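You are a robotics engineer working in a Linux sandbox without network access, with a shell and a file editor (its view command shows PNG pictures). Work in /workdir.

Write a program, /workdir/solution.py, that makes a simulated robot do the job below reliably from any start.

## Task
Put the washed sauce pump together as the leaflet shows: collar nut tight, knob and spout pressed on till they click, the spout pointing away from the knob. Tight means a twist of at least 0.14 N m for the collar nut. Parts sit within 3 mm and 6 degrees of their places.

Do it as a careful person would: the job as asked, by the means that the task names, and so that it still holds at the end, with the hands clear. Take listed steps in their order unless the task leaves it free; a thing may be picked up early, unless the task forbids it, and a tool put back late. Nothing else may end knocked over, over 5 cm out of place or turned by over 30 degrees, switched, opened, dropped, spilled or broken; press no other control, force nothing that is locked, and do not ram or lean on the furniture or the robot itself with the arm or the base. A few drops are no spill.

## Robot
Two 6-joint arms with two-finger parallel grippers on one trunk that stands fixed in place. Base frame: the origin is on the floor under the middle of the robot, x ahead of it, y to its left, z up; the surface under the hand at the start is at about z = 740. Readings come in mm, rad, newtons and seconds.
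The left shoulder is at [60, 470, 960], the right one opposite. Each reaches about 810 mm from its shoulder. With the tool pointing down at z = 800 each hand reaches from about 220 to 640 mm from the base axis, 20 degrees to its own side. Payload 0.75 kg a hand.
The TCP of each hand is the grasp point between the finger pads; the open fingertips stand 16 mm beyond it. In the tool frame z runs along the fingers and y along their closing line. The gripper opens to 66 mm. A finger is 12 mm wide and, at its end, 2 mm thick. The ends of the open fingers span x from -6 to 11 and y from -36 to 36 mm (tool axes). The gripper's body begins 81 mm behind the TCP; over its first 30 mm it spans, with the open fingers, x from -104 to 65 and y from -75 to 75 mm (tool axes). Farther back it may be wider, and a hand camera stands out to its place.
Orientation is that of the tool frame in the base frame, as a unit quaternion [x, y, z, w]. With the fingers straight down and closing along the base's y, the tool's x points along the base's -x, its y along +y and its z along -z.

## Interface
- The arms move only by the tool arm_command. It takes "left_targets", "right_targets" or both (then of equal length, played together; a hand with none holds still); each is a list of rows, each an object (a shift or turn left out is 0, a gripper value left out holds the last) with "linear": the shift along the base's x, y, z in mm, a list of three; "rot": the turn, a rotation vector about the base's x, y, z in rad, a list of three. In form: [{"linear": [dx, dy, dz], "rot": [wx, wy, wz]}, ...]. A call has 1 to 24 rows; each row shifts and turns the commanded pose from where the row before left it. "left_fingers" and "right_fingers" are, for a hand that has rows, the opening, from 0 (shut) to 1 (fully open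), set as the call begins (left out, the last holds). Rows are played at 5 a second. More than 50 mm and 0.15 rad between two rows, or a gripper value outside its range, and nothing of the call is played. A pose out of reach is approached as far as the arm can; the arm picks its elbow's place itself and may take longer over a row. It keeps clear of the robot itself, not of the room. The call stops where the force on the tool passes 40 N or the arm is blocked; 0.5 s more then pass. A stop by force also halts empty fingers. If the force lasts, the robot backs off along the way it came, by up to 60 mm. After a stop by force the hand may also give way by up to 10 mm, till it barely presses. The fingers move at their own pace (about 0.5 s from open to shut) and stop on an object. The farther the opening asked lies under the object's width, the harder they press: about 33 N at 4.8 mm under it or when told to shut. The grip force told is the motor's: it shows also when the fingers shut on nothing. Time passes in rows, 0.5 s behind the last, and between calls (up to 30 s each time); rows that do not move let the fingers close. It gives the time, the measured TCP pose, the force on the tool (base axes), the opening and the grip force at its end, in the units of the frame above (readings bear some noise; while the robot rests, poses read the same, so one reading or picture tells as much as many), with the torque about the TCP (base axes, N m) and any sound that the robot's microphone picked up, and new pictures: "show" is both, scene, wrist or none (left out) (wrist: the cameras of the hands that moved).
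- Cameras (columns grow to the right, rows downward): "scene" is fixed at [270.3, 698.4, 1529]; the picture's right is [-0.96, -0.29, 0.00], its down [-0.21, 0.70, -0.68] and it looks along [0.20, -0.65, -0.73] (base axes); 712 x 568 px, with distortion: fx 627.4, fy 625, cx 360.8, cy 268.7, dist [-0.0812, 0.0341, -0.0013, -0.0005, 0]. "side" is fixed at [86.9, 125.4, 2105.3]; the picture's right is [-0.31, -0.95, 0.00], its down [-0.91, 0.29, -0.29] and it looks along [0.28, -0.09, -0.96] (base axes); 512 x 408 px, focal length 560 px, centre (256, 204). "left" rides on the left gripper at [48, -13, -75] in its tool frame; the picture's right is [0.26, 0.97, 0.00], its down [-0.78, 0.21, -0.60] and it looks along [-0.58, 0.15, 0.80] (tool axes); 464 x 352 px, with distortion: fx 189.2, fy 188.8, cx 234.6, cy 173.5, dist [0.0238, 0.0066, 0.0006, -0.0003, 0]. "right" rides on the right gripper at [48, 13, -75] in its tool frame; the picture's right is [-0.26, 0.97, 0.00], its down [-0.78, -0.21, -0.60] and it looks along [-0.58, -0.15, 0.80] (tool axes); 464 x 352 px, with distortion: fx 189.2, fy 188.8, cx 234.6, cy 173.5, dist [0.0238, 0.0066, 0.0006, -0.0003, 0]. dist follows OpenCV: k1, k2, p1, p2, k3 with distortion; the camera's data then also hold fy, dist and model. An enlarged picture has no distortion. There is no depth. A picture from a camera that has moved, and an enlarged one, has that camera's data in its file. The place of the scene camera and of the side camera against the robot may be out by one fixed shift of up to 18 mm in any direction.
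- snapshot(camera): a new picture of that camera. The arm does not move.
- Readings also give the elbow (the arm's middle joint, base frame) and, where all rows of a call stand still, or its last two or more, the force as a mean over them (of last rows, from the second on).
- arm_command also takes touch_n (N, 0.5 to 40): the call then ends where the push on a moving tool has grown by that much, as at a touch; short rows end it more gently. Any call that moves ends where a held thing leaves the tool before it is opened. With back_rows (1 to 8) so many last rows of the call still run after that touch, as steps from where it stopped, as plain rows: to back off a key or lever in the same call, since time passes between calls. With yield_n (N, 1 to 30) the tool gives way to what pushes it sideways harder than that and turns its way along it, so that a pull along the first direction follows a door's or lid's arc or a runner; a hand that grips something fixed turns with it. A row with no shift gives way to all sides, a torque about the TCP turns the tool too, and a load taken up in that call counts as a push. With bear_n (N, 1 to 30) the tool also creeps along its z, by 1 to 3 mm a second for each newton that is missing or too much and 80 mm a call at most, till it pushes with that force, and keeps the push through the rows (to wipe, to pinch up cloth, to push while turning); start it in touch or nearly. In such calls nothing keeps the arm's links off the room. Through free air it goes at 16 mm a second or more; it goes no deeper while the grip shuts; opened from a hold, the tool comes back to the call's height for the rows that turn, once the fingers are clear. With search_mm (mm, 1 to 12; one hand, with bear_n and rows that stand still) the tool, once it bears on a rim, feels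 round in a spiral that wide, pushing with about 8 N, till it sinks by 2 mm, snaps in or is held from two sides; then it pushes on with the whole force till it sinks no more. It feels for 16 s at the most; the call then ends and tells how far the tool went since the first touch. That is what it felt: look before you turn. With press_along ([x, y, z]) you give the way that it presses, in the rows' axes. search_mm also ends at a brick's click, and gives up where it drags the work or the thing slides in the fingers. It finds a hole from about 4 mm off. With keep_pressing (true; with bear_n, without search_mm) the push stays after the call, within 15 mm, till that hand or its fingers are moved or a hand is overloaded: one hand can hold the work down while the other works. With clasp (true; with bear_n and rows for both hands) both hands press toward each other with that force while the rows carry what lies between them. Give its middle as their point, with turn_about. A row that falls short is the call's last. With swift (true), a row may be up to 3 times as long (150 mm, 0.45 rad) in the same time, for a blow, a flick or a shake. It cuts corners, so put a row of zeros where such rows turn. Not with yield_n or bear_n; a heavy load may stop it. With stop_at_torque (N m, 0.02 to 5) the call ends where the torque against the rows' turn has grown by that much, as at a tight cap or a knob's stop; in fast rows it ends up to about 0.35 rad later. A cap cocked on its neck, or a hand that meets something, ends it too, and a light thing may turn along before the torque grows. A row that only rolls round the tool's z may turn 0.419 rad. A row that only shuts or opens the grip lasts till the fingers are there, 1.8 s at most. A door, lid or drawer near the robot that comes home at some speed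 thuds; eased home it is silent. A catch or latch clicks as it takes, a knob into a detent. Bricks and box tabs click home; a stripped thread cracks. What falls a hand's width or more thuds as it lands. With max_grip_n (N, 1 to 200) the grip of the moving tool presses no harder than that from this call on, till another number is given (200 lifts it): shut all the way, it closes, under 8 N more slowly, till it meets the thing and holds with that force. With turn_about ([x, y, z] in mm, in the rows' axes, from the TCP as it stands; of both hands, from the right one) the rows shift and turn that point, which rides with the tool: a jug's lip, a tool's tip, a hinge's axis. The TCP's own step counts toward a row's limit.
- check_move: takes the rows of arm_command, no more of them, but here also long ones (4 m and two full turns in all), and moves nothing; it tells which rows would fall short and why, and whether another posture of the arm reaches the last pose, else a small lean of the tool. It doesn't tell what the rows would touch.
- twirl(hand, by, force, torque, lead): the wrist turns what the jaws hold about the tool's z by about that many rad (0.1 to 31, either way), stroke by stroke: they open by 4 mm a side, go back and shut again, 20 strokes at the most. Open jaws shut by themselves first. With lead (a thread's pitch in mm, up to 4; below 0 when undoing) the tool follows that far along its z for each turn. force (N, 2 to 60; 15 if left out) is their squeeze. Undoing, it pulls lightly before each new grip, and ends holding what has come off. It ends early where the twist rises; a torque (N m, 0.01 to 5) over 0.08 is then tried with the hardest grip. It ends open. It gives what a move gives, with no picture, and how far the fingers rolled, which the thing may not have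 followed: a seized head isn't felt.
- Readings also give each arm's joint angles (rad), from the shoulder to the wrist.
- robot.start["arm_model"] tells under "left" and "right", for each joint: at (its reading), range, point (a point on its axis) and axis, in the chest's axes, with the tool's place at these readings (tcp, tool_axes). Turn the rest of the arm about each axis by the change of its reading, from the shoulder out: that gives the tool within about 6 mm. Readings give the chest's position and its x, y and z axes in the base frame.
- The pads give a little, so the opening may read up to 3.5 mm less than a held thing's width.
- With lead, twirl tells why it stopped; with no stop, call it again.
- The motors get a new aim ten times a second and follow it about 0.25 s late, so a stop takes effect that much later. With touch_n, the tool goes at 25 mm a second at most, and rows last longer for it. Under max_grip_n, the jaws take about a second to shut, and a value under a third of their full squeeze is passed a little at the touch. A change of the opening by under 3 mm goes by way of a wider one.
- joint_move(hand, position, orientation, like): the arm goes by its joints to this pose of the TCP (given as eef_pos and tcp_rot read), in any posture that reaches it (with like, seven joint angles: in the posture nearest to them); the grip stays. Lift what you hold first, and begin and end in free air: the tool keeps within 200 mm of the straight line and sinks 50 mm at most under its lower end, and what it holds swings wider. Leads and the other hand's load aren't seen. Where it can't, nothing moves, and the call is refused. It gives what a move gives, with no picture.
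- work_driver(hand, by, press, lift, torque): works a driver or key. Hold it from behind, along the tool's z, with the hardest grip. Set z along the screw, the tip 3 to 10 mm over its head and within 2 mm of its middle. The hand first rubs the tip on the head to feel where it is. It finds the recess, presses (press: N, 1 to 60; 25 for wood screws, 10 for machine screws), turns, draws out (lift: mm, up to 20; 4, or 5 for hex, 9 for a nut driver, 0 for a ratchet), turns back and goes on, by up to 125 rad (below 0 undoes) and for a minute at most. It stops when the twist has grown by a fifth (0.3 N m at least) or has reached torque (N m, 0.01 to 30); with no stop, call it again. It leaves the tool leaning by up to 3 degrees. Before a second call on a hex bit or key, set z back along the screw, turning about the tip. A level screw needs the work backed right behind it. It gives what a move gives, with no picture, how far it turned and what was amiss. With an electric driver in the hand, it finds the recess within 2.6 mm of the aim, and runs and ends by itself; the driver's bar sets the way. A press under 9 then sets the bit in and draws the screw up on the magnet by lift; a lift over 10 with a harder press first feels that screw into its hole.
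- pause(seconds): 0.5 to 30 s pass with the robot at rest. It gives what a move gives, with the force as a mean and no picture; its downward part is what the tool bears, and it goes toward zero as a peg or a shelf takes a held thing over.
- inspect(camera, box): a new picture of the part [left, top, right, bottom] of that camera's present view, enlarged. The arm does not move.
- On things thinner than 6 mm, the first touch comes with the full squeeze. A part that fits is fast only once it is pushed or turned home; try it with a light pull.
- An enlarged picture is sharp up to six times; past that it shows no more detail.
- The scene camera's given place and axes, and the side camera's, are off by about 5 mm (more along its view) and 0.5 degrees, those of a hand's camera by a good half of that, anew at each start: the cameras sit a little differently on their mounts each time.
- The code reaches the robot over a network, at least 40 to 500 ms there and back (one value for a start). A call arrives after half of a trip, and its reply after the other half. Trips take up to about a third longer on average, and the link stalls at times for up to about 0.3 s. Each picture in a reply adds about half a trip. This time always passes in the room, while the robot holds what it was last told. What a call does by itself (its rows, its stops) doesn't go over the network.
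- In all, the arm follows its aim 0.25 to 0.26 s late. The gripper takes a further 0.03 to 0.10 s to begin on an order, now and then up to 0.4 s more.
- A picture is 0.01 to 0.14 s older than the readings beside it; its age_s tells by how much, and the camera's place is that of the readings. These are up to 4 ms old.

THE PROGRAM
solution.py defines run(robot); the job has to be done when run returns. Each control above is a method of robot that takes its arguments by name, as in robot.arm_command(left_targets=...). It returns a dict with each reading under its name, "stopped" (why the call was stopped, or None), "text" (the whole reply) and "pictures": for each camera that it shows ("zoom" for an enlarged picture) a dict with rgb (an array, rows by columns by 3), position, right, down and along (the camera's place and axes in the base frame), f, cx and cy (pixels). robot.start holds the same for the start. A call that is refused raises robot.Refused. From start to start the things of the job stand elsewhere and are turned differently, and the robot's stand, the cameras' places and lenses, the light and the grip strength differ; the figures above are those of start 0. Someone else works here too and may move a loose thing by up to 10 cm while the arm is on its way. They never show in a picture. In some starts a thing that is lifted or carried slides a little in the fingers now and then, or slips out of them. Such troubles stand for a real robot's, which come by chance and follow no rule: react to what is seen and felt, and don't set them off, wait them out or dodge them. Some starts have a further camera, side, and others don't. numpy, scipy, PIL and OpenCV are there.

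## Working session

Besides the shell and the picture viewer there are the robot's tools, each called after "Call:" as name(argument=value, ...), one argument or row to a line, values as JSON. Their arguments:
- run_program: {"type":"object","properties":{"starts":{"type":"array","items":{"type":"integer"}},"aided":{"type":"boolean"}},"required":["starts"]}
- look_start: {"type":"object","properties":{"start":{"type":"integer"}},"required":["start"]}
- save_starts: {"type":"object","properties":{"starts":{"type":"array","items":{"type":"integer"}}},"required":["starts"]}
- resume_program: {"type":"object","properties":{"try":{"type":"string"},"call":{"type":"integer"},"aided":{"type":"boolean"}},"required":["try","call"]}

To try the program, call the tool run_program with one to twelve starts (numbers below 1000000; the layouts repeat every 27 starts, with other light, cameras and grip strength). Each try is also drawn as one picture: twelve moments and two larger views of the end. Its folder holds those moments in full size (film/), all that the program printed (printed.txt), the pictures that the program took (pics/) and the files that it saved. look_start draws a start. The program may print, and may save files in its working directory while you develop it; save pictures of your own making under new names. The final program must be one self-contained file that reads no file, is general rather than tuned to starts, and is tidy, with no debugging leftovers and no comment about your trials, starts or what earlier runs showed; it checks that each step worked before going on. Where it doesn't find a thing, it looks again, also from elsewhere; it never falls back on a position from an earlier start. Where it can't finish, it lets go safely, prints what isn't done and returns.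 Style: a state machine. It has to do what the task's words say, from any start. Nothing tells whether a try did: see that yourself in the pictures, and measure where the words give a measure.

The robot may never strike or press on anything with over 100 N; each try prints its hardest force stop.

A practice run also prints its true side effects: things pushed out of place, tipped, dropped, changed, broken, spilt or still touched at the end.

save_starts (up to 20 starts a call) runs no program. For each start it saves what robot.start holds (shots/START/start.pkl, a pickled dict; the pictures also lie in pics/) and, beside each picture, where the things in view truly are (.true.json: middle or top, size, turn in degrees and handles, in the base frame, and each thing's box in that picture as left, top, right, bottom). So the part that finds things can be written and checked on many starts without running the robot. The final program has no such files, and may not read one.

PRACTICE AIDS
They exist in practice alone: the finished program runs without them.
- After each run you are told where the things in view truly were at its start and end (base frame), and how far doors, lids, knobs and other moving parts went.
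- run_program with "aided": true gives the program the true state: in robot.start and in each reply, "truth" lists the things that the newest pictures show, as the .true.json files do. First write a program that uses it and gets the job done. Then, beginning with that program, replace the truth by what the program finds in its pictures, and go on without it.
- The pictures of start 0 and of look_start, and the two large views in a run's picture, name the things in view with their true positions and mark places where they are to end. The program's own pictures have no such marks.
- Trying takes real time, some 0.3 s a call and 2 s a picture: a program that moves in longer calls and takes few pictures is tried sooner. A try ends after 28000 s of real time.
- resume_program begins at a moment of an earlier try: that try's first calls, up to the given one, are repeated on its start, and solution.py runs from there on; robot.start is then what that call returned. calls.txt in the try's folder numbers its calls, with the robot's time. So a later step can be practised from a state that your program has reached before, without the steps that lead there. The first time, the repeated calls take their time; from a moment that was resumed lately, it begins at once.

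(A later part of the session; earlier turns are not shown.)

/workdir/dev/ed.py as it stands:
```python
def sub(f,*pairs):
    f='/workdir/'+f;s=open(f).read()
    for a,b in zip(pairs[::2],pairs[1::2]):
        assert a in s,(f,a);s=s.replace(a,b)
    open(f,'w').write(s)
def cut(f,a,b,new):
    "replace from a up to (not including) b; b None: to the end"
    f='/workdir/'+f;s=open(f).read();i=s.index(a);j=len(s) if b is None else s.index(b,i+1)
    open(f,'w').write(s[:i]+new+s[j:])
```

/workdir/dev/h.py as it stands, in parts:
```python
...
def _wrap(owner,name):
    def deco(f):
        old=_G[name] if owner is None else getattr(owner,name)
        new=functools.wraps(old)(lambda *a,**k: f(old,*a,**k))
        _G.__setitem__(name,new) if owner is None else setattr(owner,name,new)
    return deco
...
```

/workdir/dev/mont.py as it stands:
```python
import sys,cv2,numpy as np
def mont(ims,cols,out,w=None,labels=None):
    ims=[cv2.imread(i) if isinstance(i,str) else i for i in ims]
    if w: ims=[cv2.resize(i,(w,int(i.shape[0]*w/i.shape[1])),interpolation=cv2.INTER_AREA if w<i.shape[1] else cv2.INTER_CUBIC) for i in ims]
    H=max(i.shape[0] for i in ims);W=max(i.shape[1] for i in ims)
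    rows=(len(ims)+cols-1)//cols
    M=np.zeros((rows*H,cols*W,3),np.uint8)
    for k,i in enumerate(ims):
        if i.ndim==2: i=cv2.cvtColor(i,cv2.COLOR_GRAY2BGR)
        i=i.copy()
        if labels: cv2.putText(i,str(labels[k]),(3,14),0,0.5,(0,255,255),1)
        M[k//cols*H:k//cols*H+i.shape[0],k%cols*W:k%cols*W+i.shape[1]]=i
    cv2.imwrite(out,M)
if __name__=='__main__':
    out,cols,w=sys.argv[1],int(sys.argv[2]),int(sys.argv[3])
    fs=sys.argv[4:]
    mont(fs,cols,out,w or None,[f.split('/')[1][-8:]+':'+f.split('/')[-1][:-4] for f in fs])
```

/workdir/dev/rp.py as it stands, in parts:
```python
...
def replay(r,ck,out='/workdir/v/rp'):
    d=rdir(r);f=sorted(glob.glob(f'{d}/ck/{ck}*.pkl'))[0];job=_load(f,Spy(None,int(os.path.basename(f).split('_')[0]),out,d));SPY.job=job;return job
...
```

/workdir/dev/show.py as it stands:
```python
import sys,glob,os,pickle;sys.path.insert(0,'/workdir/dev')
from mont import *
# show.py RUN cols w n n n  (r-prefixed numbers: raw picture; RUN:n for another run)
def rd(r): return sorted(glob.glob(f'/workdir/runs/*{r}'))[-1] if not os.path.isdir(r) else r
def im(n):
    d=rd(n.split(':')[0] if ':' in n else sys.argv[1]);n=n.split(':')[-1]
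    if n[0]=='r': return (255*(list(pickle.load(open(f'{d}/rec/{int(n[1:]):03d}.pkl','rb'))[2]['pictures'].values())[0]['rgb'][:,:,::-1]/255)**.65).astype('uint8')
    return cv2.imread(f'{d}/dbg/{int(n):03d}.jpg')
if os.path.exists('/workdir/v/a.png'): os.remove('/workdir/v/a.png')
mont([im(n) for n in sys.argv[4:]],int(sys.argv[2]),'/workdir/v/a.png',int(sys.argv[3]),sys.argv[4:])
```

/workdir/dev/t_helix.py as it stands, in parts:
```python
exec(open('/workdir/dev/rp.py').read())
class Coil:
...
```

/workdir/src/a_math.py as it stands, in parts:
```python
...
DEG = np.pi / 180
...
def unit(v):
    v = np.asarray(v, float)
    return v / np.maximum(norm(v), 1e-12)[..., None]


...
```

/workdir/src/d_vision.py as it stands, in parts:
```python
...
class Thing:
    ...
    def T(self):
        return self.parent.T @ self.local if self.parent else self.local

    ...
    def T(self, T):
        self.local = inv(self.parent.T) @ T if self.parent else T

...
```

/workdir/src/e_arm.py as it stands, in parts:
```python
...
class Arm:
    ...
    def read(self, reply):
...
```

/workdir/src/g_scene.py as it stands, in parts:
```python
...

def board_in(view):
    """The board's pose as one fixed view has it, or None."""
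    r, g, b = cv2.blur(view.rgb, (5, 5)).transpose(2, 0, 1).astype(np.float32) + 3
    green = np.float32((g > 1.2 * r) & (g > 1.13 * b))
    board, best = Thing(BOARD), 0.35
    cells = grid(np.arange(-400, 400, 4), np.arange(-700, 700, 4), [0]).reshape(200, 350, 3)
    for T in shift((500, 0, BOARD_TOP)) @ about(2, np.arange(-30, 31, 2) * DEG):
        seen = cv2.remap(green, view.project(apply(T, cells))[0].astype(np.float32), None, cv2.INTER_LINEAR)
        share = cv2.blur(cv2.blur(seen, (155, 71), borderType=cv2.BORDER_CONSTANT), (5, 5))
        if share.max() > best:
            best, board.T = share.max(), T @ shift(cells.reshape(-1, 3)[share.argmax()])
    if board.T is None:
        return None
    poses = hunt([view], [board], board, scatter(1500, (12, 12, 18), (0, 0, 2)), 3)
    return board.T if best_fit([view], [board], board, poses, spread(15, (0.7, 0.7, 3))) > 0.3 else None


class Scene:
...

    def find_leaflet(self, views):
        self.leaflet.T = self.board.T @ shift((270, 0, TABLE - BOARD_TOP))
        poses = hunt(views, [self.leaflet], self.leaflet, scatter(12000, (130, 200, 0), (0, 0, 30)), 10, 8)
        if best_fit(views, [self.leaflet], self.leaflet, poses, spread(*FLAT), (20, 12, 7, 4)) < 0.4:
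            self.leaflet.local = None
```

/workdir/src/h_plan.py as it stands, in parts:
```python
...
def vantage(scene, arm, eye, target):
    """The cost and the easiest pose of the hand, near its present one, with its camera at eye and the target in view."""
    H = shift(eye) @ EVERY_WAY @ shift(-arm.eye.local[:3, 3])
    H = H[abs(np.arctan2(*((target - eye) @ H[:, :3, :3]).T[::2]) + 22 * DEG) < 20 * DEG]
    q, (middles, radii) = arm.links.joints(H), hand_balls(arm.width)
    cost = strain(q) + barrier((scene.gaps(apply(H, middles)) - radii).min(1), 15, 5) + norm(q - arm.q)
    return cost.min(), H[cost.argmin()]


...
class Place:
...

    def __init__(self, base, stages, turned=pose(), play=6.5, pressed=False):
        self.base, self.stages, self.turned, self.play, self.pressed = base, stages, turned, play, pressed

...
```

Call:
run_program(
  starts=[1,2,3,6,7,8,9,11,13,14,16,18],
  aided=true,
)

```text
start 1: the program ran to its end; ended at 1228 s after 634 calls; force stops 0; side effects: none; picture: runs/020_start1/film.png
truly, at the start (base frame, mm): pump body middle [542.0, -192.0, 808.0], turned -141.0 degrees; jar lid middle [545.0, 357.0, 768.0], turned 104.0 degrees; valve ball middle [390.0, -42.0, 766.0], turned 90.0 degrees; valve ball middle [390.0, -95.0, 766.0], turned 90.0 degrees; pump spring middle [449.0, 199.0, 774.0], turned 18.0 degrees; pump plunger middle [630.0, 189.0, 787.0], turned -180.0 degrees; portion ring middle [324.0, 112.0, 746.0], turned -40.0 degrees; portion ring middle [310.0, 4.0, 746.0], turned 135.0 degrees; collar nut middle [515.0, 189.0, 766.0], turned 81.0 degrees; plunger knob middle [410.0, 342.0, 763.0], turned 158.0 degrees; pump spout middle [353.0, -197.0, 764.0], turned 149.0 degrees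; sauce jar middle [525.0, 50.0, 799.0], turned -90.0 degrees; draining board middle [475.0, 50.0, 757.0], turned -90.0 degrees
truly, at the end (base frame, mm): pump body middle [526.0, 53.0, 816.0], turned -91.0 degrees; jar lid middle [525.0, 51.0, 856.0], turned -91.0 degrees; pump spring middle [525.0, 76.0, 808.0], turned 37.0 degrees; pump plunger middle [526.0, 76.0, 878.0], turned 165.0 degrees; portion ring middle [526.0, 76.0, 884.0], turned -105.0 degrees; portion ring middle [526.0, 76.0, 896.0], turned 70.0 degrees; collar nut middle [526.0, 76.0, 864.0], turned 135.0 degrees; plunger knob middle [526.0, 76.0, 924.0], turned 63.0 degrees; pump spout middle [493.0, 22.0, 889.0], turned 179.0 degrees; red napkin middle [386.0, 506.0, 765.0], its own corners [[406.0, 493.0, 743.0], [313.0, 586.0, 743.0], [307.0, 543.0, 743.0], [381.0, 459.0, 743.0]], 24% lying open; folded teal t-shirt middle [478.0, -514.0, 769.0], turned -89.0 degrees; folded teal t-shirt middle [495.0, -509.0, 749.0], turned -91.0 degrees
TROUBLES spout

start 2: the simulator could not run this start; take another

start 3: the simulator could not run this start; take another

start 6: the simulator could not run this start; take another

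start 7: the program ran to its end; ended at 963 s after 507 calls; force stops 0; side effects: none; picture: runs/020_start7/film.png
truly, at the start (base frame, mm): pump body middle [543.0, -343.0, 808.0], turned -35.0 degrees; jar lid middle [550.0, 157.0, 768.0], turned -176.0 degrees; valve ball middle [390.0, -142.0, 766.0], turned 90.0 degrees; valve ball middle [390.0, -195.0, 766.0], turned 90.0 degrees; pump spring middle [298.0, 205.0, 762.0], turned 143.0 degrees; pump plunger middle [383.0, 149.0, 799.0], turned 84.0 degrees; portion ring middle [470.0, -174.0, 758.0], turned -44.0 degrees; portion ring middle [603.0, -45.0, 758.0], turned 109.0 degrees; collar nut middle [451.0, -254.0, 766.0], turned -97.0 degrees; plunger knob middle [415.0, 230.0, 763.0], turned -94.0 degrees; pump spout middle [590.0, -197.0, 760.0], turned 23.0 degrees; sauce jar middle [525.0, -50.0, 799.0], turned -90.0 degrees; draining board middle [475.0, -50.0, 757.0], turned -90.0 degrees; folded teal t-shirt middle [478.0, -614.0, 769.0], turned -89.0 degrees; folded teal t-shirt middle [495.0, -609.0, 749.0], turned -91.0 degrees
truly, at the end (base frame, mm): pump body middle [525.0, -48.0, 816.0], turned -92.0 degrees; jar lid middle [525.0, -49.0, 856.0], turned -91.0 degrees; valve ball middle [524.0, -80.0, 841.0], turned -8.0 degrees; pump spring middle [526.0, -24.0, 808.0], turned -124.0 degrees; pump plunger middle [527.0, -25.0, 878.0], turned 114.0 degrees; portion ring middle [527.0, -25.0, 884.0], turned -108.0 degrees; portion ring middle [603.0, -45.0, 758.0], turned 109.0 degrees; collar nut middle [526.0, -25.0, 864.0], turned -157.0 degrees; plunger knob middle [415.0, 230.0, 763.0], turned -94.0 degrees; pump spout middle [590.0, -197.0, 760.0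], turned 23.0 degrees; red napkin middle [386.0, 406.0, 765.0], its own corners [[406.0, 393.0, 743.0], [313.0, 486.0, 743.0], [307.0, 443.0, 743.0], [382.0, 358.0, 743.0]], 24% lying open
TROUBLES ring

start 8: the simulator could not run this start; take another

start 9: the simulator could not run this start; take another

start 11: the simulator could not run this start; take another

start 13: the program did not end by itself; ended at 8 s after 17 calls; force stops 0; side effects: none; picture: runs/020_start13/film.png
truly, at the start (base frame, mm): pump body middle [607.0, -316.0, 808.0], turned -116.0 degrees; jar lid middle [555.0, 81.0, 768.0], turned -176.0 degrees; valve ball middle [390.0, -192.0, 766.0], turned 90.0 degrees; valve ball middle [390.0, -245.0, 766.0], turned 90.0 degrees; pump spring middle [309.0, 195.0, 751.0], turned -89.0 degrees; pump plunger middle [322.0, -42.0, 787.0], turned -174.0 degrees; portion ring middle [378.0, -1.0, 758.0], turned -60.0 degrees; portion ring middle [336.0, -97.0, 758.0], turned -50.0 degrees; collar nut middle [475.0, -242.0, 766.0], turned 79.0 degrees; plunger knob middle [430.0, 86.0, 763.0], turned -137.0 degrees; pump spout middle [297.0, -210.0, 750.0], turned 131.0 degrees; sauce jar middle [525.0, -100.0, 799.0], turned -90.0 degrees; draining board middle [475.0, -100.0, 757.0], turned -90.0 degrees; red napkin middle [386.0, 356.0, 765.0], its own corners [[406.0, 343.0, 743.0], [313.0, 436.0, 743.0], [307.0, 393.0, 743.0], [382.0, 308.0, 743.0]], 24% lying open; folded teal t-shirt middle [478.0, -664.0, 769.0], turned -89.0 degrees; folded teal t-shirt middle [495.0, -659.0, 749.0], turned -91.0 degrees
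truly, at the end (base frame, mm): pump body middle [607.0, -316.0, 808.0], turned -116.0 degrees; jar lid middle [555.0, 81.0, 768.0], turned -176.0 degrees; valve ball middle [390.0, -192.0, 766.0], turned 90.0 degrees; valve ball middle [390.0, -245.0, 766.0], turned 90.0 degrees; pump spring middle [309.0, 195.0, 751.0], turned -89.0 degrees; pump plunger middle [322.0, -42.0, 787.0], turned -174.0 degrees; portion ring middle [378.0, -1.0, 758.0], turned -60.0 degrees; portion ring middle [336.0, -97.0, 758.0], turned -50.0 degrees; collar nut middle [475.0, -242.0, 766.0], turned 79.0 degrees; plunger knob middle [430.0, 86.0, 763.0], turned -137.0 degrees; pump spout middle [297.0, -210.0, 750.0], turned 131.0 degrees; red napkin middle [386.0, 356.0, 765.0], its own corners [[406.0, 343.0, 743.0], [313.0, 436.0, 743.0], [307.0, 393.0, 743.0], [382.0, 308.0, 743.0]], 24% lying open

start 14: the program ran to its end; ended at 443 s after 248 calls; force stops 0; side effects: pump spring is still touched; picture: runs/020_start14/film.png
truly, at the start (base frame, mm): pump body middle [381.0, 105.0, 808.0], turned 81.0 degrees; jar lid middle [561.0, 275.0, 768.0], turned 57.0 degrees; valve ball middle [390.0, -42.0, 766.0], turned 90.0 degrees; valve ball middle [390.0, -95.0, 766.0], turned 90.0 degrees; pump spring middle [308.0, -46.0, 751.0], turned 90.0 degrees; pump plunger middle [613.0, 135.0, 799.0], turned -115.0 degrees; portion ring middle [610.0, 60.0, 758.0], turned 122.0 degrees; portion ring middle [303.0, 124.0, 746.0], turned 164.0 degrees; collar nut middle [308.0, 223.0, 754.0], turned 60.0 degrees; plunger knob middle [355.0, 375.0, 754.0], turned 149.0 degrees; pump spout middle [449.0, -253.0, 762.0], turned 58.0 degrees; sauce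 jar middle [525.0, 50.0, 799.0], turned -90.0 degrees; draining board middle [475.0, 50.0, 757.0], turned -90.0 degrees
truly, at the end (base frame, mm): pump body middle [525.0, 51.0, 816.0], turned -90.0 degrees; jar lid middle [525.0, 49.0, 856.0], turned -90.0 degrees; pump spring middle [530.0, 74.0, 894.0], turned -41.0 degrees; pump plunger middle [613.0, 135.0, 799.0], turned -115.0 degrees; portion ring middle [610.0, 60.0, 758.0], turned 122.0 degrees; portion ring middle [303.0, 124.0, 746.0], turned 164.0 degrees; collar nut middle [308.0, 223.0, 754.0], turned 60.0 degrees; plunger knob middle [355.0, 375.0, 754.0], turned 149.0 degrees; pump spout middle [449.0, -253.0, 762.0], turned 58.0 degrees; sauce jar middle [525.0, 50.0, 799.0], turned -90.0 degrees; draining board middle [475.0, 50.0, 757.0], turned -90.0 degrees; leaflet middle [881.0, -4.0, 873.0], turned -85.0 degrees; folded teal t-shirt middle [478.0, -514.0, 769.0], turned -89.0 degrees; folded teal t-shirt middle [495.0, -509.0, 749.0], turned -91.0 degrees
TROUBLES spring

start 16: the program ran to its end; ended at 348 s after 190 calls; force stops 1, the hardest at 40 N; side effects: pump lid is still touched; picture: runs/020_start16/film.png
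truly, at the start (base frame, mm): pump body middle [601.0, -101.0, 808.0], turned -55.0 degrees; jar lid middle [552.0, 271.0, 768.0], turned -40.0 degrees; valve ball middle [390.0, -42.0, 766.0], turned 90.0 degrees; valve ball middle [390.0, -95.0, 766.0], turned 90.0 degrees; pump spring middle [316.0, 216.0, 762.0], turned 35.0 degrees; pump plunger middle [303.0, 54.0, 787.0], turned 115.0 degrees; portion ring middle [449.0, -26.0, 758.0], turned -104.0 degrees; portion ring middle [507.0, -242.0, 758.0], turned -76.0 degrees; collar nut middle [293.0, 321.0, 754.0], turned 59.0 degrees; plunger knob middle [374.0, 304.0, 763.0], turned 163.0 degrees; pump spout middle [342.0, -82.0, 762.0], turned 6.0 degrees; sauce jar middle [525.0, 50.0, 799.0], turned -90.0 degrees; draining board middle [475.0, 50.0, 757.0], turned -90.0 degrees; red napkin middle [386.0, 506.0, 765.0], its own corners [[406.0, 493.0, 743.0], [313.0, 586.0, 743.0], [307.0, 543.0, 743.0], [381.0, 459.0, 743.0]], 24% lying open
truly, at the end (base frame, mm): pump body middle [529.0, 49.0, 817.0], turned -91.0 degrees; jar lid middle [553.0, 38.0, 880.0], turned -89.0 degrees; valve ball middle [390.0, -42.0, 766.0], turned 90.0 degrees; valve ball middle [390.0, -95.0, 766.0], turned 90.0 degrees; pump spring middle [316.0, 216.0, 762.0], turned 35.0 degrees; pump plunger middle [303.0, 55.0, 787.0], turned 116.0 degrees; portion ring middle [449.0, -26.0, 758.0], turned -104.0 degrees; portion ring middle [507.0, -242.0, 758.0], turned -76.0 degrees; collar nut middle [293.0, 321.0, 754.0], turned 59.0 degrees; plunger knob middle [374.0, 304.0, 763.0], turned 163.0 degrees; pump spout middle [342.0, -82.0, 762.0], turned 6.0 degrees; sauce jar middle [526.0, 49.0, 799.0], turned -90.0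 degrees; draining board middle [475.0, 50.0, 757.0], turned -90.0 degrees; leaflet middle [818.0, 96.0, 873.0], turned -80.0 degrees; folded teal t-shirt middle [495.0, -509.0, 749.0], turned -91.0 degrees; folded teal t-shirt middle [478.0, -514.0, 769.0], turned -89.0 degrees
TROUBLES lid

start 18: the program ran to its end; ended at 1534 s after 745 calls; force stops 0; side effects: none; picture: runs/020_start18/film.png
truly, at the start (base frame, mm): pump body middle [476.0, -316.0, 808.0], turned 35.0 degrees; jar lid middle [585.0, 155.0, 768.0], turned -90.0 degrees; valve ball middle [440.0, -142.0, 766.0], turned 90.0 degrees; valve ball middle [440.0, -195.0, 766.0], turned 90.0 degrees; pump spring middle [347.0, 226.0, 762.0], turned -169.0 degrees; pump plunger middle [663.0, 182.0, 799.0], turned 99.0 degrees; portion ring middle [387.0, 51.0, 758.0], turned -116.0 degrees; portion ring middle [366.0, -59.0, 746.0], turned -177.0 degrees; collar nut middle [615.0, -191.0, 766.0], turned 50.0 degrees; plunger knob middle [370.0, 105.0, 754.0], turned 25.0 degrees; pump spout middle [377.0, -370.0, 751.0], turned -28.0 degrees; sauce jar middle [575.0, -50.0, 799.0], turned -90.0 degrees; draining board middle [525.0, -50.0, 757.0], turned -90.0 degrees
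truly, at the end (base frame, mm): pump body middle [575.0, -48.0, 816.0], turned -91.0 degrees; jar lid middle [574.0, -50.0, 856.0], turned -90.0 degrees; pump plunger middle [576.0, -25.0, 878.0], turned 17.0 degrees; portion ring middle [576.0, -24.0, 896.0], turned -159.0 degrees; portion ring middle [576.0, -24.0, 884.0], turned 171.0 degrees; collar nut middle [576.0, -24.0, 864.0], turned 27.0 degrees; plunger knob middle [576.0, -25.0, 924.0], turned -45.0 degrees; pump spout middle [543.0, -79.0, 889.0], turned 180.0 degrees; folded teal t-shirt middle [528.0, -614.0, 769.0], turned -89.0 degrees; folded teal t-shirt middle [545.0, -609.0, 749.0], turned -91.0 degrees; red napkin middle [436.0, 406.0, 765.0], its own corners [[456.0, 393.0, 743.0], [363.0, 486.0, 743.0], [357.0, 443.0, 743.0], [432.0, 358.0, 743.0]], 24% lying open; draining board middle [525.0, -50.0, 757.0], turned -90.0 degrees; sauce jar middle [575.0, -50.0, 799.0], turned -90.0 degrees
TROUBLES spout
```

```bash
cd /workdir; dmesg 2>/dev/null | grep -i -E "oom|killed" | tail -3; for d in runs/020*; do echo $d $(grep real= $d/log.txt | tail -1) $(stat -c '%y' $d/start.pkl | cut -c12-19); done; cat > dev/tb <<'EOF'
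#!/bin/bash
# troubles of runs
for d in /workdir/runs/$1*; do echo "== $(basename $d) $(grep real= $d/log.txt | tail -1)"; /workdir/dev/lg $(basename $d) | grep -E "TROUBLE|true |${2:-ZZZ}" | cut -c1-${W:-130} | awk '/ true /{if(p)print "   "$0;p=0;next}{print;p=/TROUBLE/}'; done
EOF
chmod +x dev/tb; dev/tb 020
```

```text
runs/020_start1 634 PLAN spout t=1176 real=3779 cpu=364 mem=878 17:58:51
runs/020_start11 0 SURVEY t=0 real=0 cpu=1 mem=107 17:58:49
runs/020_start13 0 SURVEY t=0 real=0 cpu=1 mem=106 17:58:11
runs/020_start14 235 PUT spring left t=417 real=1973 cpu=204 mem=611 17:59:26
runs/020_start16 157 PUT lid left t=301 real=1769 cpu=145 mem=754 17:58:13
runs/020_start18 707 SEARCH spout t=1396 real=4113 cpu=387 mem=627 17:59:25
runs/020_start2 0 SURVEY t=0 real=0 cpu=1 mem=107 17:58:51
runs/020_start3 30 CARRY pump body right t=49 real=611 cpu=68 mem=621 17:58:13
runs/020_start6 0 SURVEY t=0 real=0 cpu=1 mem=97 17:59:28
runs/020_start7 507 PLAN ring t=945 real=3293 cpu=282 mem=648 17:58:13
runs/020_start8 0 SURVEY t=0 real=0 cpu=1 mem=94 17:59:29
runs/020_start9 0 SURVEY t=0 real=0 cpu=1 mem=107 17:58:52
== 020_start1 634 PLAN spout  t=1176 real=3779 cpu=364 mem=878
588 TROUBLE the spout is not where it was
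   588 true [493 22 889] t0 y179 mine None
613 TROUBLE neither hand can get at the spout
   613 true [493 22 889] t0 y179 mine [759. -106. 755.]
634 TROUBLE neither hand can get at the spout
   634 true [493 22 889] t0 y179 mine [759. -106. 755.]
== 020_start11   0 SURVEY   t=0 real=0 cpu=1 mem=107
== 020_start13   0 SURVEY   t=0 real=0 cpu=1 mem=106
== 020_start14 235 PUT spring left t=417 real=1973 cpu=204 mem=611
210 TROUBLE the spring doesn't go in
   210 true [530 74 894] t3 y-41 mine [534. 80. 891.]
230 TROUBLE the spring doesn't go in
   230 true [533 72 894] t1 y-26 mine [536. 76. 890.]
248 TROUBLE the spring doesn't go in
   248 true [530 74 894] t2 y-41 mine [533. 79. 887.]
== 020_start16 157 PUT lid left t=301 real=1769 cpu=145 mem=754
100 TROUBLE the lid doesn't go in
   100 true [531 47 883] t3 y-93 mine [534. 55. 881.]
128 TROUBLE the lid doesn't go in
   128 true [537 41 883] t5 y-89 mine [543. 50. 879.]
190 TROUBLE the left arm was stopped in row 3 (left hand): the force on the tool passed its limit at 40 N (the readings are from a
   190 true [553 38 880] t5 y-89 mine [555. 45. 882.]
== 020_start18 707 SEARCH spout  t=1396 real=4113 cpu=387 mem=627
638 TROUBLE the spout is not where it was
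   638 true [543 -79 889] t0 y180 mine None
691 TROUBLE the spout is nowhere to be seen
   691 true [543 -79 889] t0 y180 mine None
745 TROUBLE the spout is nowhere to be seen
   745 true [543 -79 889] t0 y180 mine None
== 020_start2   0 SURVEY   t=0 real=0 cpu=1 mem=107
== 020_start3  30 CARRY pump body right t=49 real=611 cpu=68 mem=621
== 020_start6   0 SURVEY   t=0 real=0 cpu=1 mem=97
== 020_start7 507 PLAN ring  t=945 real=3293 cpu=282 mem=648
 88 TROUBLE the lid doesn't go in
    88 true [524 -45 881] t1 y-88 mine [523. -43. 883.]
476 TROUBLE neither hand can get at the ring
   476 true [526 -24 808] t0 y-124 [527 -25 884] t0 y-108 [603 -45 758] t0 y109 mine [600. -39. 758.]
494 TROUBLE neither hand can get at the ring
   494 true [526 -24 808] t0 y-124 [527 -25 884] t0 y-108 [603 -45 758] t0 y109 mine [600. -39. 758.]
507 TROUBLE neither hand can get at the ring
   507 true [526 -24 808] t0 y-124 [527 -25 884] t0 y-108 [603 -45 758] t0 y109 mine [600. -39. 758.]
== 020_start8   0 SURVEY   t=0 real=0 cpu=1 mem=94
== 020_start9   0 SURVEY   t=0 real=0 cpu=1 mem=107
```

```bash
cd /workdir; dev/lg 020_start14 172 210 | cut -c1-150; dev/lg 020_start16 55 130 "settle|eye" | cut -c1-150
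```

```text
172 lower -2.47 F [3.2 -2.9 3.5]
173 grip 30.70 0.00 [-0.3 1.5 -1.5] F [-3.7 6.6 1.5]
174 CHECK ball left t=313
176 orient 0.70 [-1. 0.7 0.3][0.2 0.6 -0.2] at [532. 13. 910.] pitch -37
176 track jar 0.78 [-0.3 0.5 1.2][0.3 0.1 -0.2]
177 track jar 0.81 [0.1 0.5 -0.4][0.1 -0.1 -0.2]
177 inside 0.35 0.60
177 TRUE [525, 50, 799.0] -90.00 | body [-1 1] z760 t0 y-90 | lid [-1 0] z840 t0 y-89 | ball [-1 25] z778 t111 y-63 | ball [-1 -30] z832 t88 y29
177 NEXT_STEP ball left t=315
177 PLAN spring left t=315
177 pick 2.88 left 24
177 true [308 -46 751] t90 y90 mine [312. -40. 752.]
177 APPROACH spring left t=315
182 orient 0.70 [-1.5 1.3 4.9][-0.6 -0.1 -0.5] at [294. -36. 824.] pitch 6
183 loose spring 0.60 40 [-0.5 0.1 0.6][-0.2 -0.5 -2.4]
183 loose spring 0.57 39 [-0.3 -0.5 1.][-60.4 1.3 1.2]
183 loose spring 0.53 39 [-1.1 1. -4.3][-8.4 -3.7 -1.9]
183 loose spring 0.52 42 [-2.7 0. 0.5][-0.4 0.2 -0.3]
183 loose spring 0.56 38 [-0.6 -0.2 -1.9][-4.2 -2.6 -0.]
183 loose spring 0.58 37 [0.9 0.1 -1.7][59.8 -2.3 0.1]
183 pick 2.78 left 24
183 TAKE spring left t=334
185 settle 2 [-0.4 -0.1 1.3]
186 track spring 0.60 [-1.8 -0.5 3.2][-0.2 1.2 0.7]
188 settle 2 [-0.1 1.4 -0.6]
189 grip 22.70 21.50 [0.5 -0.4 -0.] F [-3.8 9.5 2.2]
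191 track spring 0.66 [1.2 -0.4 0.9][-1.8 -0.2 -0.5]
191 track spring 0.64 [0. 0. -0.1][-1.4 -0.1 0.1]
191 track spring 0.67 [0.1 -0. -0.1][-4.1 0.3 -0.7]
191 CARRY spring left t=347
194 orient 0.58 [1.3 -0.6 -0.5][0.5 0.6 -0.4] at [519. 81. 928.] pitch -82
197 orient 0.76 [-3.8 0.8 5.2][-0.1 -0.6 -0.4] at [622. -163. 913.] pitch 38
200 gauge 63 0 78 0 [-5.1 0.4 7.1] [1.5 1. 3.7] miss [3.1 -0.9 -25.2][-1.9 -1.6 -2.9]
200 PUT spring left t=368
202 settle 2 [-0.6 0.4 -2.2]
204 gauge 66 0 64 0 [-1.1 1.7 -0.7] [0. -1.2 0.5] miss [0.1 -1. -1.5][0.2 1.3 -0.2]
205 settle 1 [0.4 -0.3 0.5]
207 gauge 68 0 74 0 [0.2 -0.1 0.4] [-0.6 -0.6 -0.1] miss [-0.2 0. 0.][0.6 0.9 0.3]
208 stir [1.7 -1.4 12.5] F [-6. 6.7 7.7]
209 stir [2.2 0.7 11.8] F [0. -2.2 1.1]
210 lower 21.99 F [0. -2.2 1.1]
210 TROUBLE the spring doesn't go in
210 true [530 74 894] t3 y-41 mine [534. 80. 891.]
210 RECOVER spring left t=385
 55 gauge 84 0 87 0 [-0.7 1.6 -2.8] [-0.1 0.3 -0.1] miss [1. -3. 1.2][-0.1 -0.3 -0.]
 59 gauge 83 0 87 0 [0. 0.7 0.7] [-0.7 -0.3 0.4] miss [-0. -0.5 -2.1][0.7 0.2 -0.3]
 60 stir [-1.2 0.4 0.1] F [-6.1 -10.3 -0.2]
 61 lower 2.18 F [-7.5 -9.3 3.2]
 62 grip 47.60 0.10 [0.7 0.8 1.] F [-3.2 -4.9 3.1]
 63 CHECK pump body right t=150
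 65 track jar 0.89 [0.4 0.8 -0.3][-0.1 0. 0.1]
 65 track pump body 0.83 [0.9 -0.3 -0.7][0.3 -0.2 2.5]
 65 TRUE [525, 50, 799.0] -90.00 | body [0 0] z760 t0 y-90
 65 NEXT_STEP pump body right t=150
 65 PLAN lid right t=150
 65 pick 0.35 left 4
 65 true [552 271 768] t0 y-40 mine [554. 280. 768.]
 65 APPROACH lid right t=150
 70 orient 0.90 [-1.2 0.8 -1.4][0.2 -0.2 -0.1] at [491. 322. 845.] pitch 15
 71 loose lid 0.78 58 [-0.1 0.2 -0.7][0.1 -0.4 0.]
 71 loose lid 0.58 32 [-0. 0.1 0.2][-0.2 0.2 -0.1]
 71 pick 0.37 left 4
 71 TAKE lid left t=164
 73 track lid 0.93 [1.2 -0.7 -0.2][0.5 -0.6 0.1]
 75 grip 3.10 30.60 [0.3 -0.1 -0.1] F [-5.7 2.3 2.9]
 77 track lid 0.87 [-0.3 -0.1 -1.1][-0.2 0.4 -0.4]
 77 CARRY lid left t=173
 79 orient 0.87 [-0.6 0.7 0.2][-0.3 0.2 -0.4] at [527. 132. 922.] pitch 15
 79 track lid 0.79 [0.3 0.2 -0.3][0.2 -0.2 -0.1]
 81 orient 0.92 [-2. -0.8 0.4][-0.2 -0.4 0.1] at [442. -221. 834.] pitch 0
 84 gauge 81 0 88 0 [-4.8 3.9 6.2] [2. 1.4 1.5] miss [6.3 -4.1 -26.9][-1.9 -1.3 -1.]
 84 PUT lid left t=185
 90 gauge 77 0 87 0 [1.3 -0.9 0.2] [-2.3 0.4 -0.1] miss [-2.3 1.2 -1.9][2.3 -0.1 -1.]
 93 gauge 75 0 82 0 [1.6 0.1 -1.5] [0.8 0.6 1.6] miss [-1.5 -0.1 0.9][-0.6 -0.7 -1.8]
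 97 gauge 79 0 79 0 [0.6 0.4 -0.6] [-0.2 0.3 0.5] miss [-0.3 0.3 1.][0.1 -0.4 -0.7]
 98 stir [2.4 -0.9 12.1] F [-8.7 5.6 7.3]
 99 stir [2.6 0.5 12.2] F [2.4 -1.6 1.7]
100 lower 32.25 F [2.4 -1.6 1.7]
100 TROUBLE the lid doesn't go in
100 true [531 47 883] t3 y-93 mine [534. 55. 881.]
100 RECOVER lid left t=211
101 CARRY lid left t=213
103 orient 0.77 [2.1 0.1 0.9][-0.1 0.6 -0.] at [536. 132. 912.] pitch 16
103 track lid 0.77 [0.4 0.3 -1.7][0.6 1.1 -0.7]
105 gauge 83 0 90 0 [-6.3 2. 5.9] [0.7 -1.4 -0.5] miss [5.7 -5.1 -19.6][-1.3 -0.8 1.]
105 PUT lid left t=214
111 gauge 75 0 83 0 [-1.6 1.4 2.] [-2.5 0.1 -1.3] miss [0.7 -0.8 -5.9][2.7 0.5 3.]
118 gauge 80 0 78 0 [0.4 0.5 0.5] [0.5 0.6 0.9] miss [-2. -0.7 -4.5][-0.4 -0.3 -1.4]
125 gauge 79 0 83 0 [-1.8 0.2 1.9] [-0.8 0.7 -0.1] miss [0.6 0.2 -6.4][1. -0.3 1.1]
126 stir [6.3 -0.2 14.5] F [-5.7 4.8 18.2]
127 stir [3.4 -0.8 16.] F [-1.3 1.8 10.6]
128 lower 36.38 F [-1.3 1.8 10.6]
128 TROUBLE the lid doesn't go in
128 true [537 41 883] t5 y-89 mine [543. 50. 879.]
128 RECOVER lid left t=248
129 CARRY lid left t=251
129 RELAY [387. 59. 752.]
```

```bash
cd /workdir && for s in 1 7 18; do echo == $s; dev/lg 020_start$s | grep -E "gauge|^ *[0-9]+ PUT|stir|lower" | awk '/PUT/{printf "\n%s %s %s:",$1,$3,$4;next}/gauge/{printf " %s/%s,%s/%s",$3,$4,$5,$6;next}/lower/{printf " low %s",$3;next}{printf " stir %s",$5}'; echo; done; dev/lg 020_start1 580 590 | cut -c1-130;  dev/lg 020_start18 630 639| cut -c1-130; python3 dev/show.py 020_start1 3 520 587 588 020_start18:638
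```

```text
== 1
 74/0,77/0
45 pump body: 76/0,87/0 71/0,82/0 70/0,87/0 74/0,92/0 65/0,89/0 70/0,88/0 70/0,88/0 72/0,85/0 73/0,91/0 stir 0.] low 5.13 88/0,89/0
106 lid left: 86/0,86/0 89/0,89/0 85/0,91/0 stir -0.6] low -0.32 88/0,90/79
143 ball left: 91/0,91/86 87/0,88/85 low -1.36 88/0,87/77
173 ball left: 87/0,88/82 85/0,86/78 89/0,81/82 84/0,83/78 low -0.14 72/0,89/68
211 spring left: 71/0,85/58 74/0,86/59 71/0,85/68 75/0,85/63 stir 0.1] low 2.19 84/0,89/79
257 plunger left: 79/0,81/86 stir -1.7] low 0.03 85/88,80/84
286 collar nut: 82/86,85/81 87/86,85/82 86/92,85/80 84/67,84/73 stir -0.1] low 2.02 94/75,80/62
459 ring left: 93/92,81/68 94/91,80/61 stir 0.7] low 1.75 89/0,88/0
491 ring left: 91/0,88/0 93/0,85/0 stir 1.] low 0.66 82/64,84/46
524 knob left: 87/71,83/0 stir 1.2] low 1.10 79/31,78/50
560 spout right: 78/7,83/21 84/15,87/20 77/32,83/22 71/37,85/22 stir -0.8] low 0.78
== 7
 66/0,75/0
35 pump body: 65/0,88/0 63/0,83/0 68/0,68/0 68/0,86/0 stir -3.9] low 1.48 83/0,0/0
79 lid left: 79/0,64/0 stir 7.2] stir 7.6] low 27.35 88/0,0/0
93 lid left: 79/0,80/0 86/0,78/0 86/0,87/0 stir 0.7] low 2.05 91/0,79/82
130 ball right: 87/0,83/59 low -5.54 86/0,61/85
159 ball right: 82/0,65/86 84/0,66/84 low 1.00 70/0,70/86
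191 spring left: 70/0,77/25 72/0,86/63 73/0,76/0 71/0,74/0 stir 2.3] low 1.05 54/0,58/86
243 plunger right: 55/0,67/85 58/0,59/85 stir -0.5] low 3.22 82/0,70/0
275 collar nut: 73/0,68/0 79/0,68/18 71/0,67/53 72/71,71/75 stir -3.1] low -1.02 87/91,79/88
463 ring right: 84/89,75/85 89/89,76/86 stir -1.3] low 1.52
== 18
 74/0,77/0
44 pump body: low 0.66 80/0,89/66
65 pump body: 74/0,86/0 81/0,86/0 77/5,81/0 75/0,47/87 84/0,51/91 81/0,90/94 79/0,84/76 stir -0.4] low 1.26 77/0,45/0
121 lid left: 74/0,81/0 stir 3.] low 0.48 90/0,89/73
153 ball right: 93/0,90/55 94/0,91/50 low -0.87 90/0,85/0
185 ball right: 82/0,88/0 92/0,86/0 91/0,89/0 low -0.47 75/0,82/0
224 spring left: 77/0,78/0 stir 0.7] low 3.82 62/0,77/0
257 plunger left: 81/0,70/0 79/0,83/0 stir 8.3] stir -1.3] low 0.65 86/0,85/73
290 collar nut: 83/0,86/0 82/0,86/70 81/0,84/0 80/28,76/74 80/44,75/62 stir -3.6] low 0.61 85/90,75/89
508 ring left: 86/91,76/86 stir 0.6] low 3.38 88/92,88/84
540 ring right: 88/87,88/80 stir 0.1] low 2.44 80/94,85/78
574 knob right: 80/92,85/80 82/91,84/80 82/93,83/81 stir -1.3] low 1.53 85/0,87/74
618 spout right: 84/0,83/35 83/0,83/39 stir -1.7] low 0.66
580 grip 39.60 0.10 [-0.1 0.1 -0.6] F [-2.7 -2.1 1.7]
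581 PLAN spout right t=1136
581 pick 1.87 right 24
581 true [493 22 889] t0 y179 mine [498. 15. 891.]
581 APPROACH spout right t=1136
587 orient 0.62 [1.9 -4. -1.2][0.1 -0.1 0.] at [488. 9. 935.] pitch 60
588 loose spout 0.38 2 [5. 9. 0.3][2.8 -4.8 6.9]
588 find spout False False
588 TROUBLE the spout is not where it was
588 true [493 22 889] t0 y179 mine None
588 pick 1.87 right 24
588 RECOVER spout right t=1159
589 SURVEY spout right t=1166
630 grip 40.60 0.10 [-1. 0.2 -0.7] F [0.2 0.1 2.4]
631 PLAN spout right t=1232
631 pick 1.43 right 24
631 true [543 -79 889] t0 y180 mine [531. -77. 893.]
631 APPROACH spout right t=1232
637 orient 0.62 [0. -1.7 0.2][-0. -0.4 -0.] at [521. -77. 944.] pitch 53
638 loose spout 0.30 -1 [7.3 -0.6 -9.6][0.9 0.9 1.8]
638 find spout False False
638 TROUBLE the spout is not where it was
638 true [543 -79 889] t0 y180 mine None
638 pick 1.43 right 24
638 RECOVER spout right t=1248
639 SURVEY spout right t=1254
```

View /workdir/v/a.png

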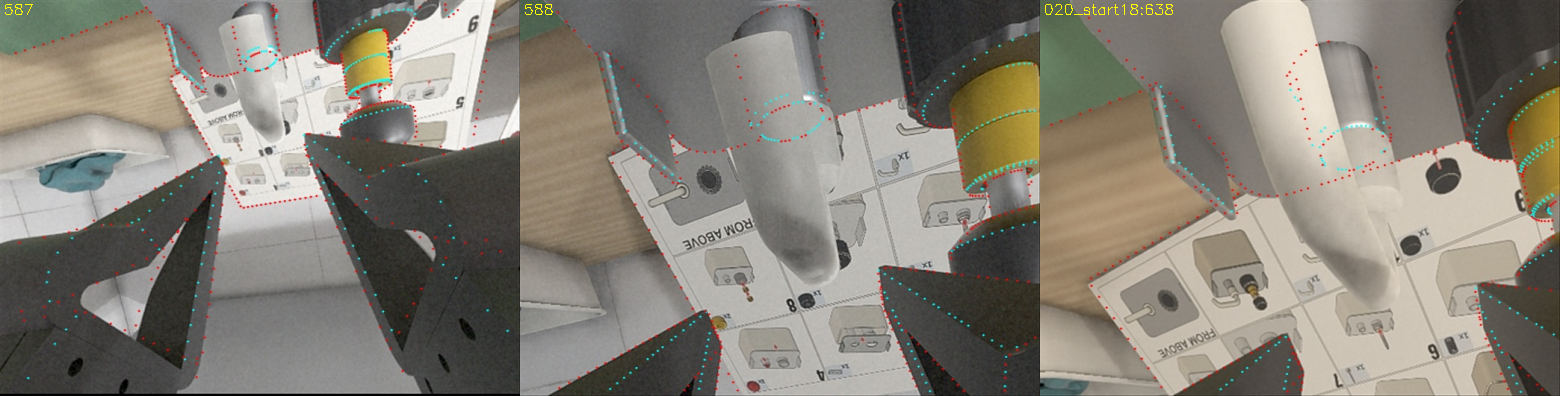

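```bash
cd /workdir && cat > /tmp/e3.py <<'EOF'
import sys; sys.path.insert(0,'dev')
from ed import *
sub('src/h_plan.py','''    H = H[abs(np.arctan2(*((target - eye) @ H[:, :3, :3]).T[::2]) + 22 * DEG) < 20 * DEG]
''','''    x, y, z = (unit(target - eye) @ H[:, :3, :3]).T
    H = H[(abs(np.arctan2(x, z) + 22 * DEG) < 20 * DEG) & (abs(y + 0.1 * arm.side) < 0.17)]
''')
EOF
python3 /tmp/e3.py; cat > /tmp/t.py <<'EOF'
exec(open('/workdir/dev/rp.py').read())
import tracemalloc;tracemalloc.start()
def mem(owner,name):
    @_wrap(owner,name)
    def _(old,*a,**k):
        tracemalloc.reset_peak();t=time.time();r=old(*a,**k);c,p=tracemalloc.get_traced_memory();print(name,[getattr(x,'name','') for x in a if isinstance(x,Part)],c>>20,p>>20,'%.1f'%(time.time()-t),getattr(r,'size','') if name=='mosaic' else '');return r
mem(Camera,'mosaic');mem(None,'board_in');mem(Scene,'find_leaflet');mem(Scene,'find');mem(Route,'__init__');mem(Route,'first')
job=replay('020_start1','000');job.state=job.state();SPY.views=[];job.state()
job=replay('020_start1','5*_plan');job.state()
job=replay('020_start1','581_plan');job.state()
EOF
python3 /tmp/t.py
```

```text
mosaic [] 8 83 0.8 [1607 1273]
mosaic [] 13 67 0.6 [1301 1189]
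board_in [] 113 217 2.2 
board_in [] 189 268 1.1 
find_leaflet [] 192 259 1.6 
find ['jar'] 247 289 3.3 
find ['lid'] 261 328 3.6 
find ['pump body'] 262 438 6.9 
find ['collar nut'] 276 321 2.2 
find ['knob'] 277 306 1.4 
find ['spout'] 292 412 6.1 
find ['plunger'] 292 359 3.2 
find ['spring'] 612 665 4.0 
find ['ring'] 626 642 1.0 
find ['ring'] 626 642 1.4 
find ['ball'] 639 654 1.0 
find ['ball'] 639 654 1.9 
__init__ ['pump body'] 9 25 0.5 
first [] 9 22 0.2 
__init__ ['knob'] 13 42 0.4 
first [] 13 42 0.2 
__init__ ['spout'] 16 25 0.6 
first [] 13 19 0.2 
```

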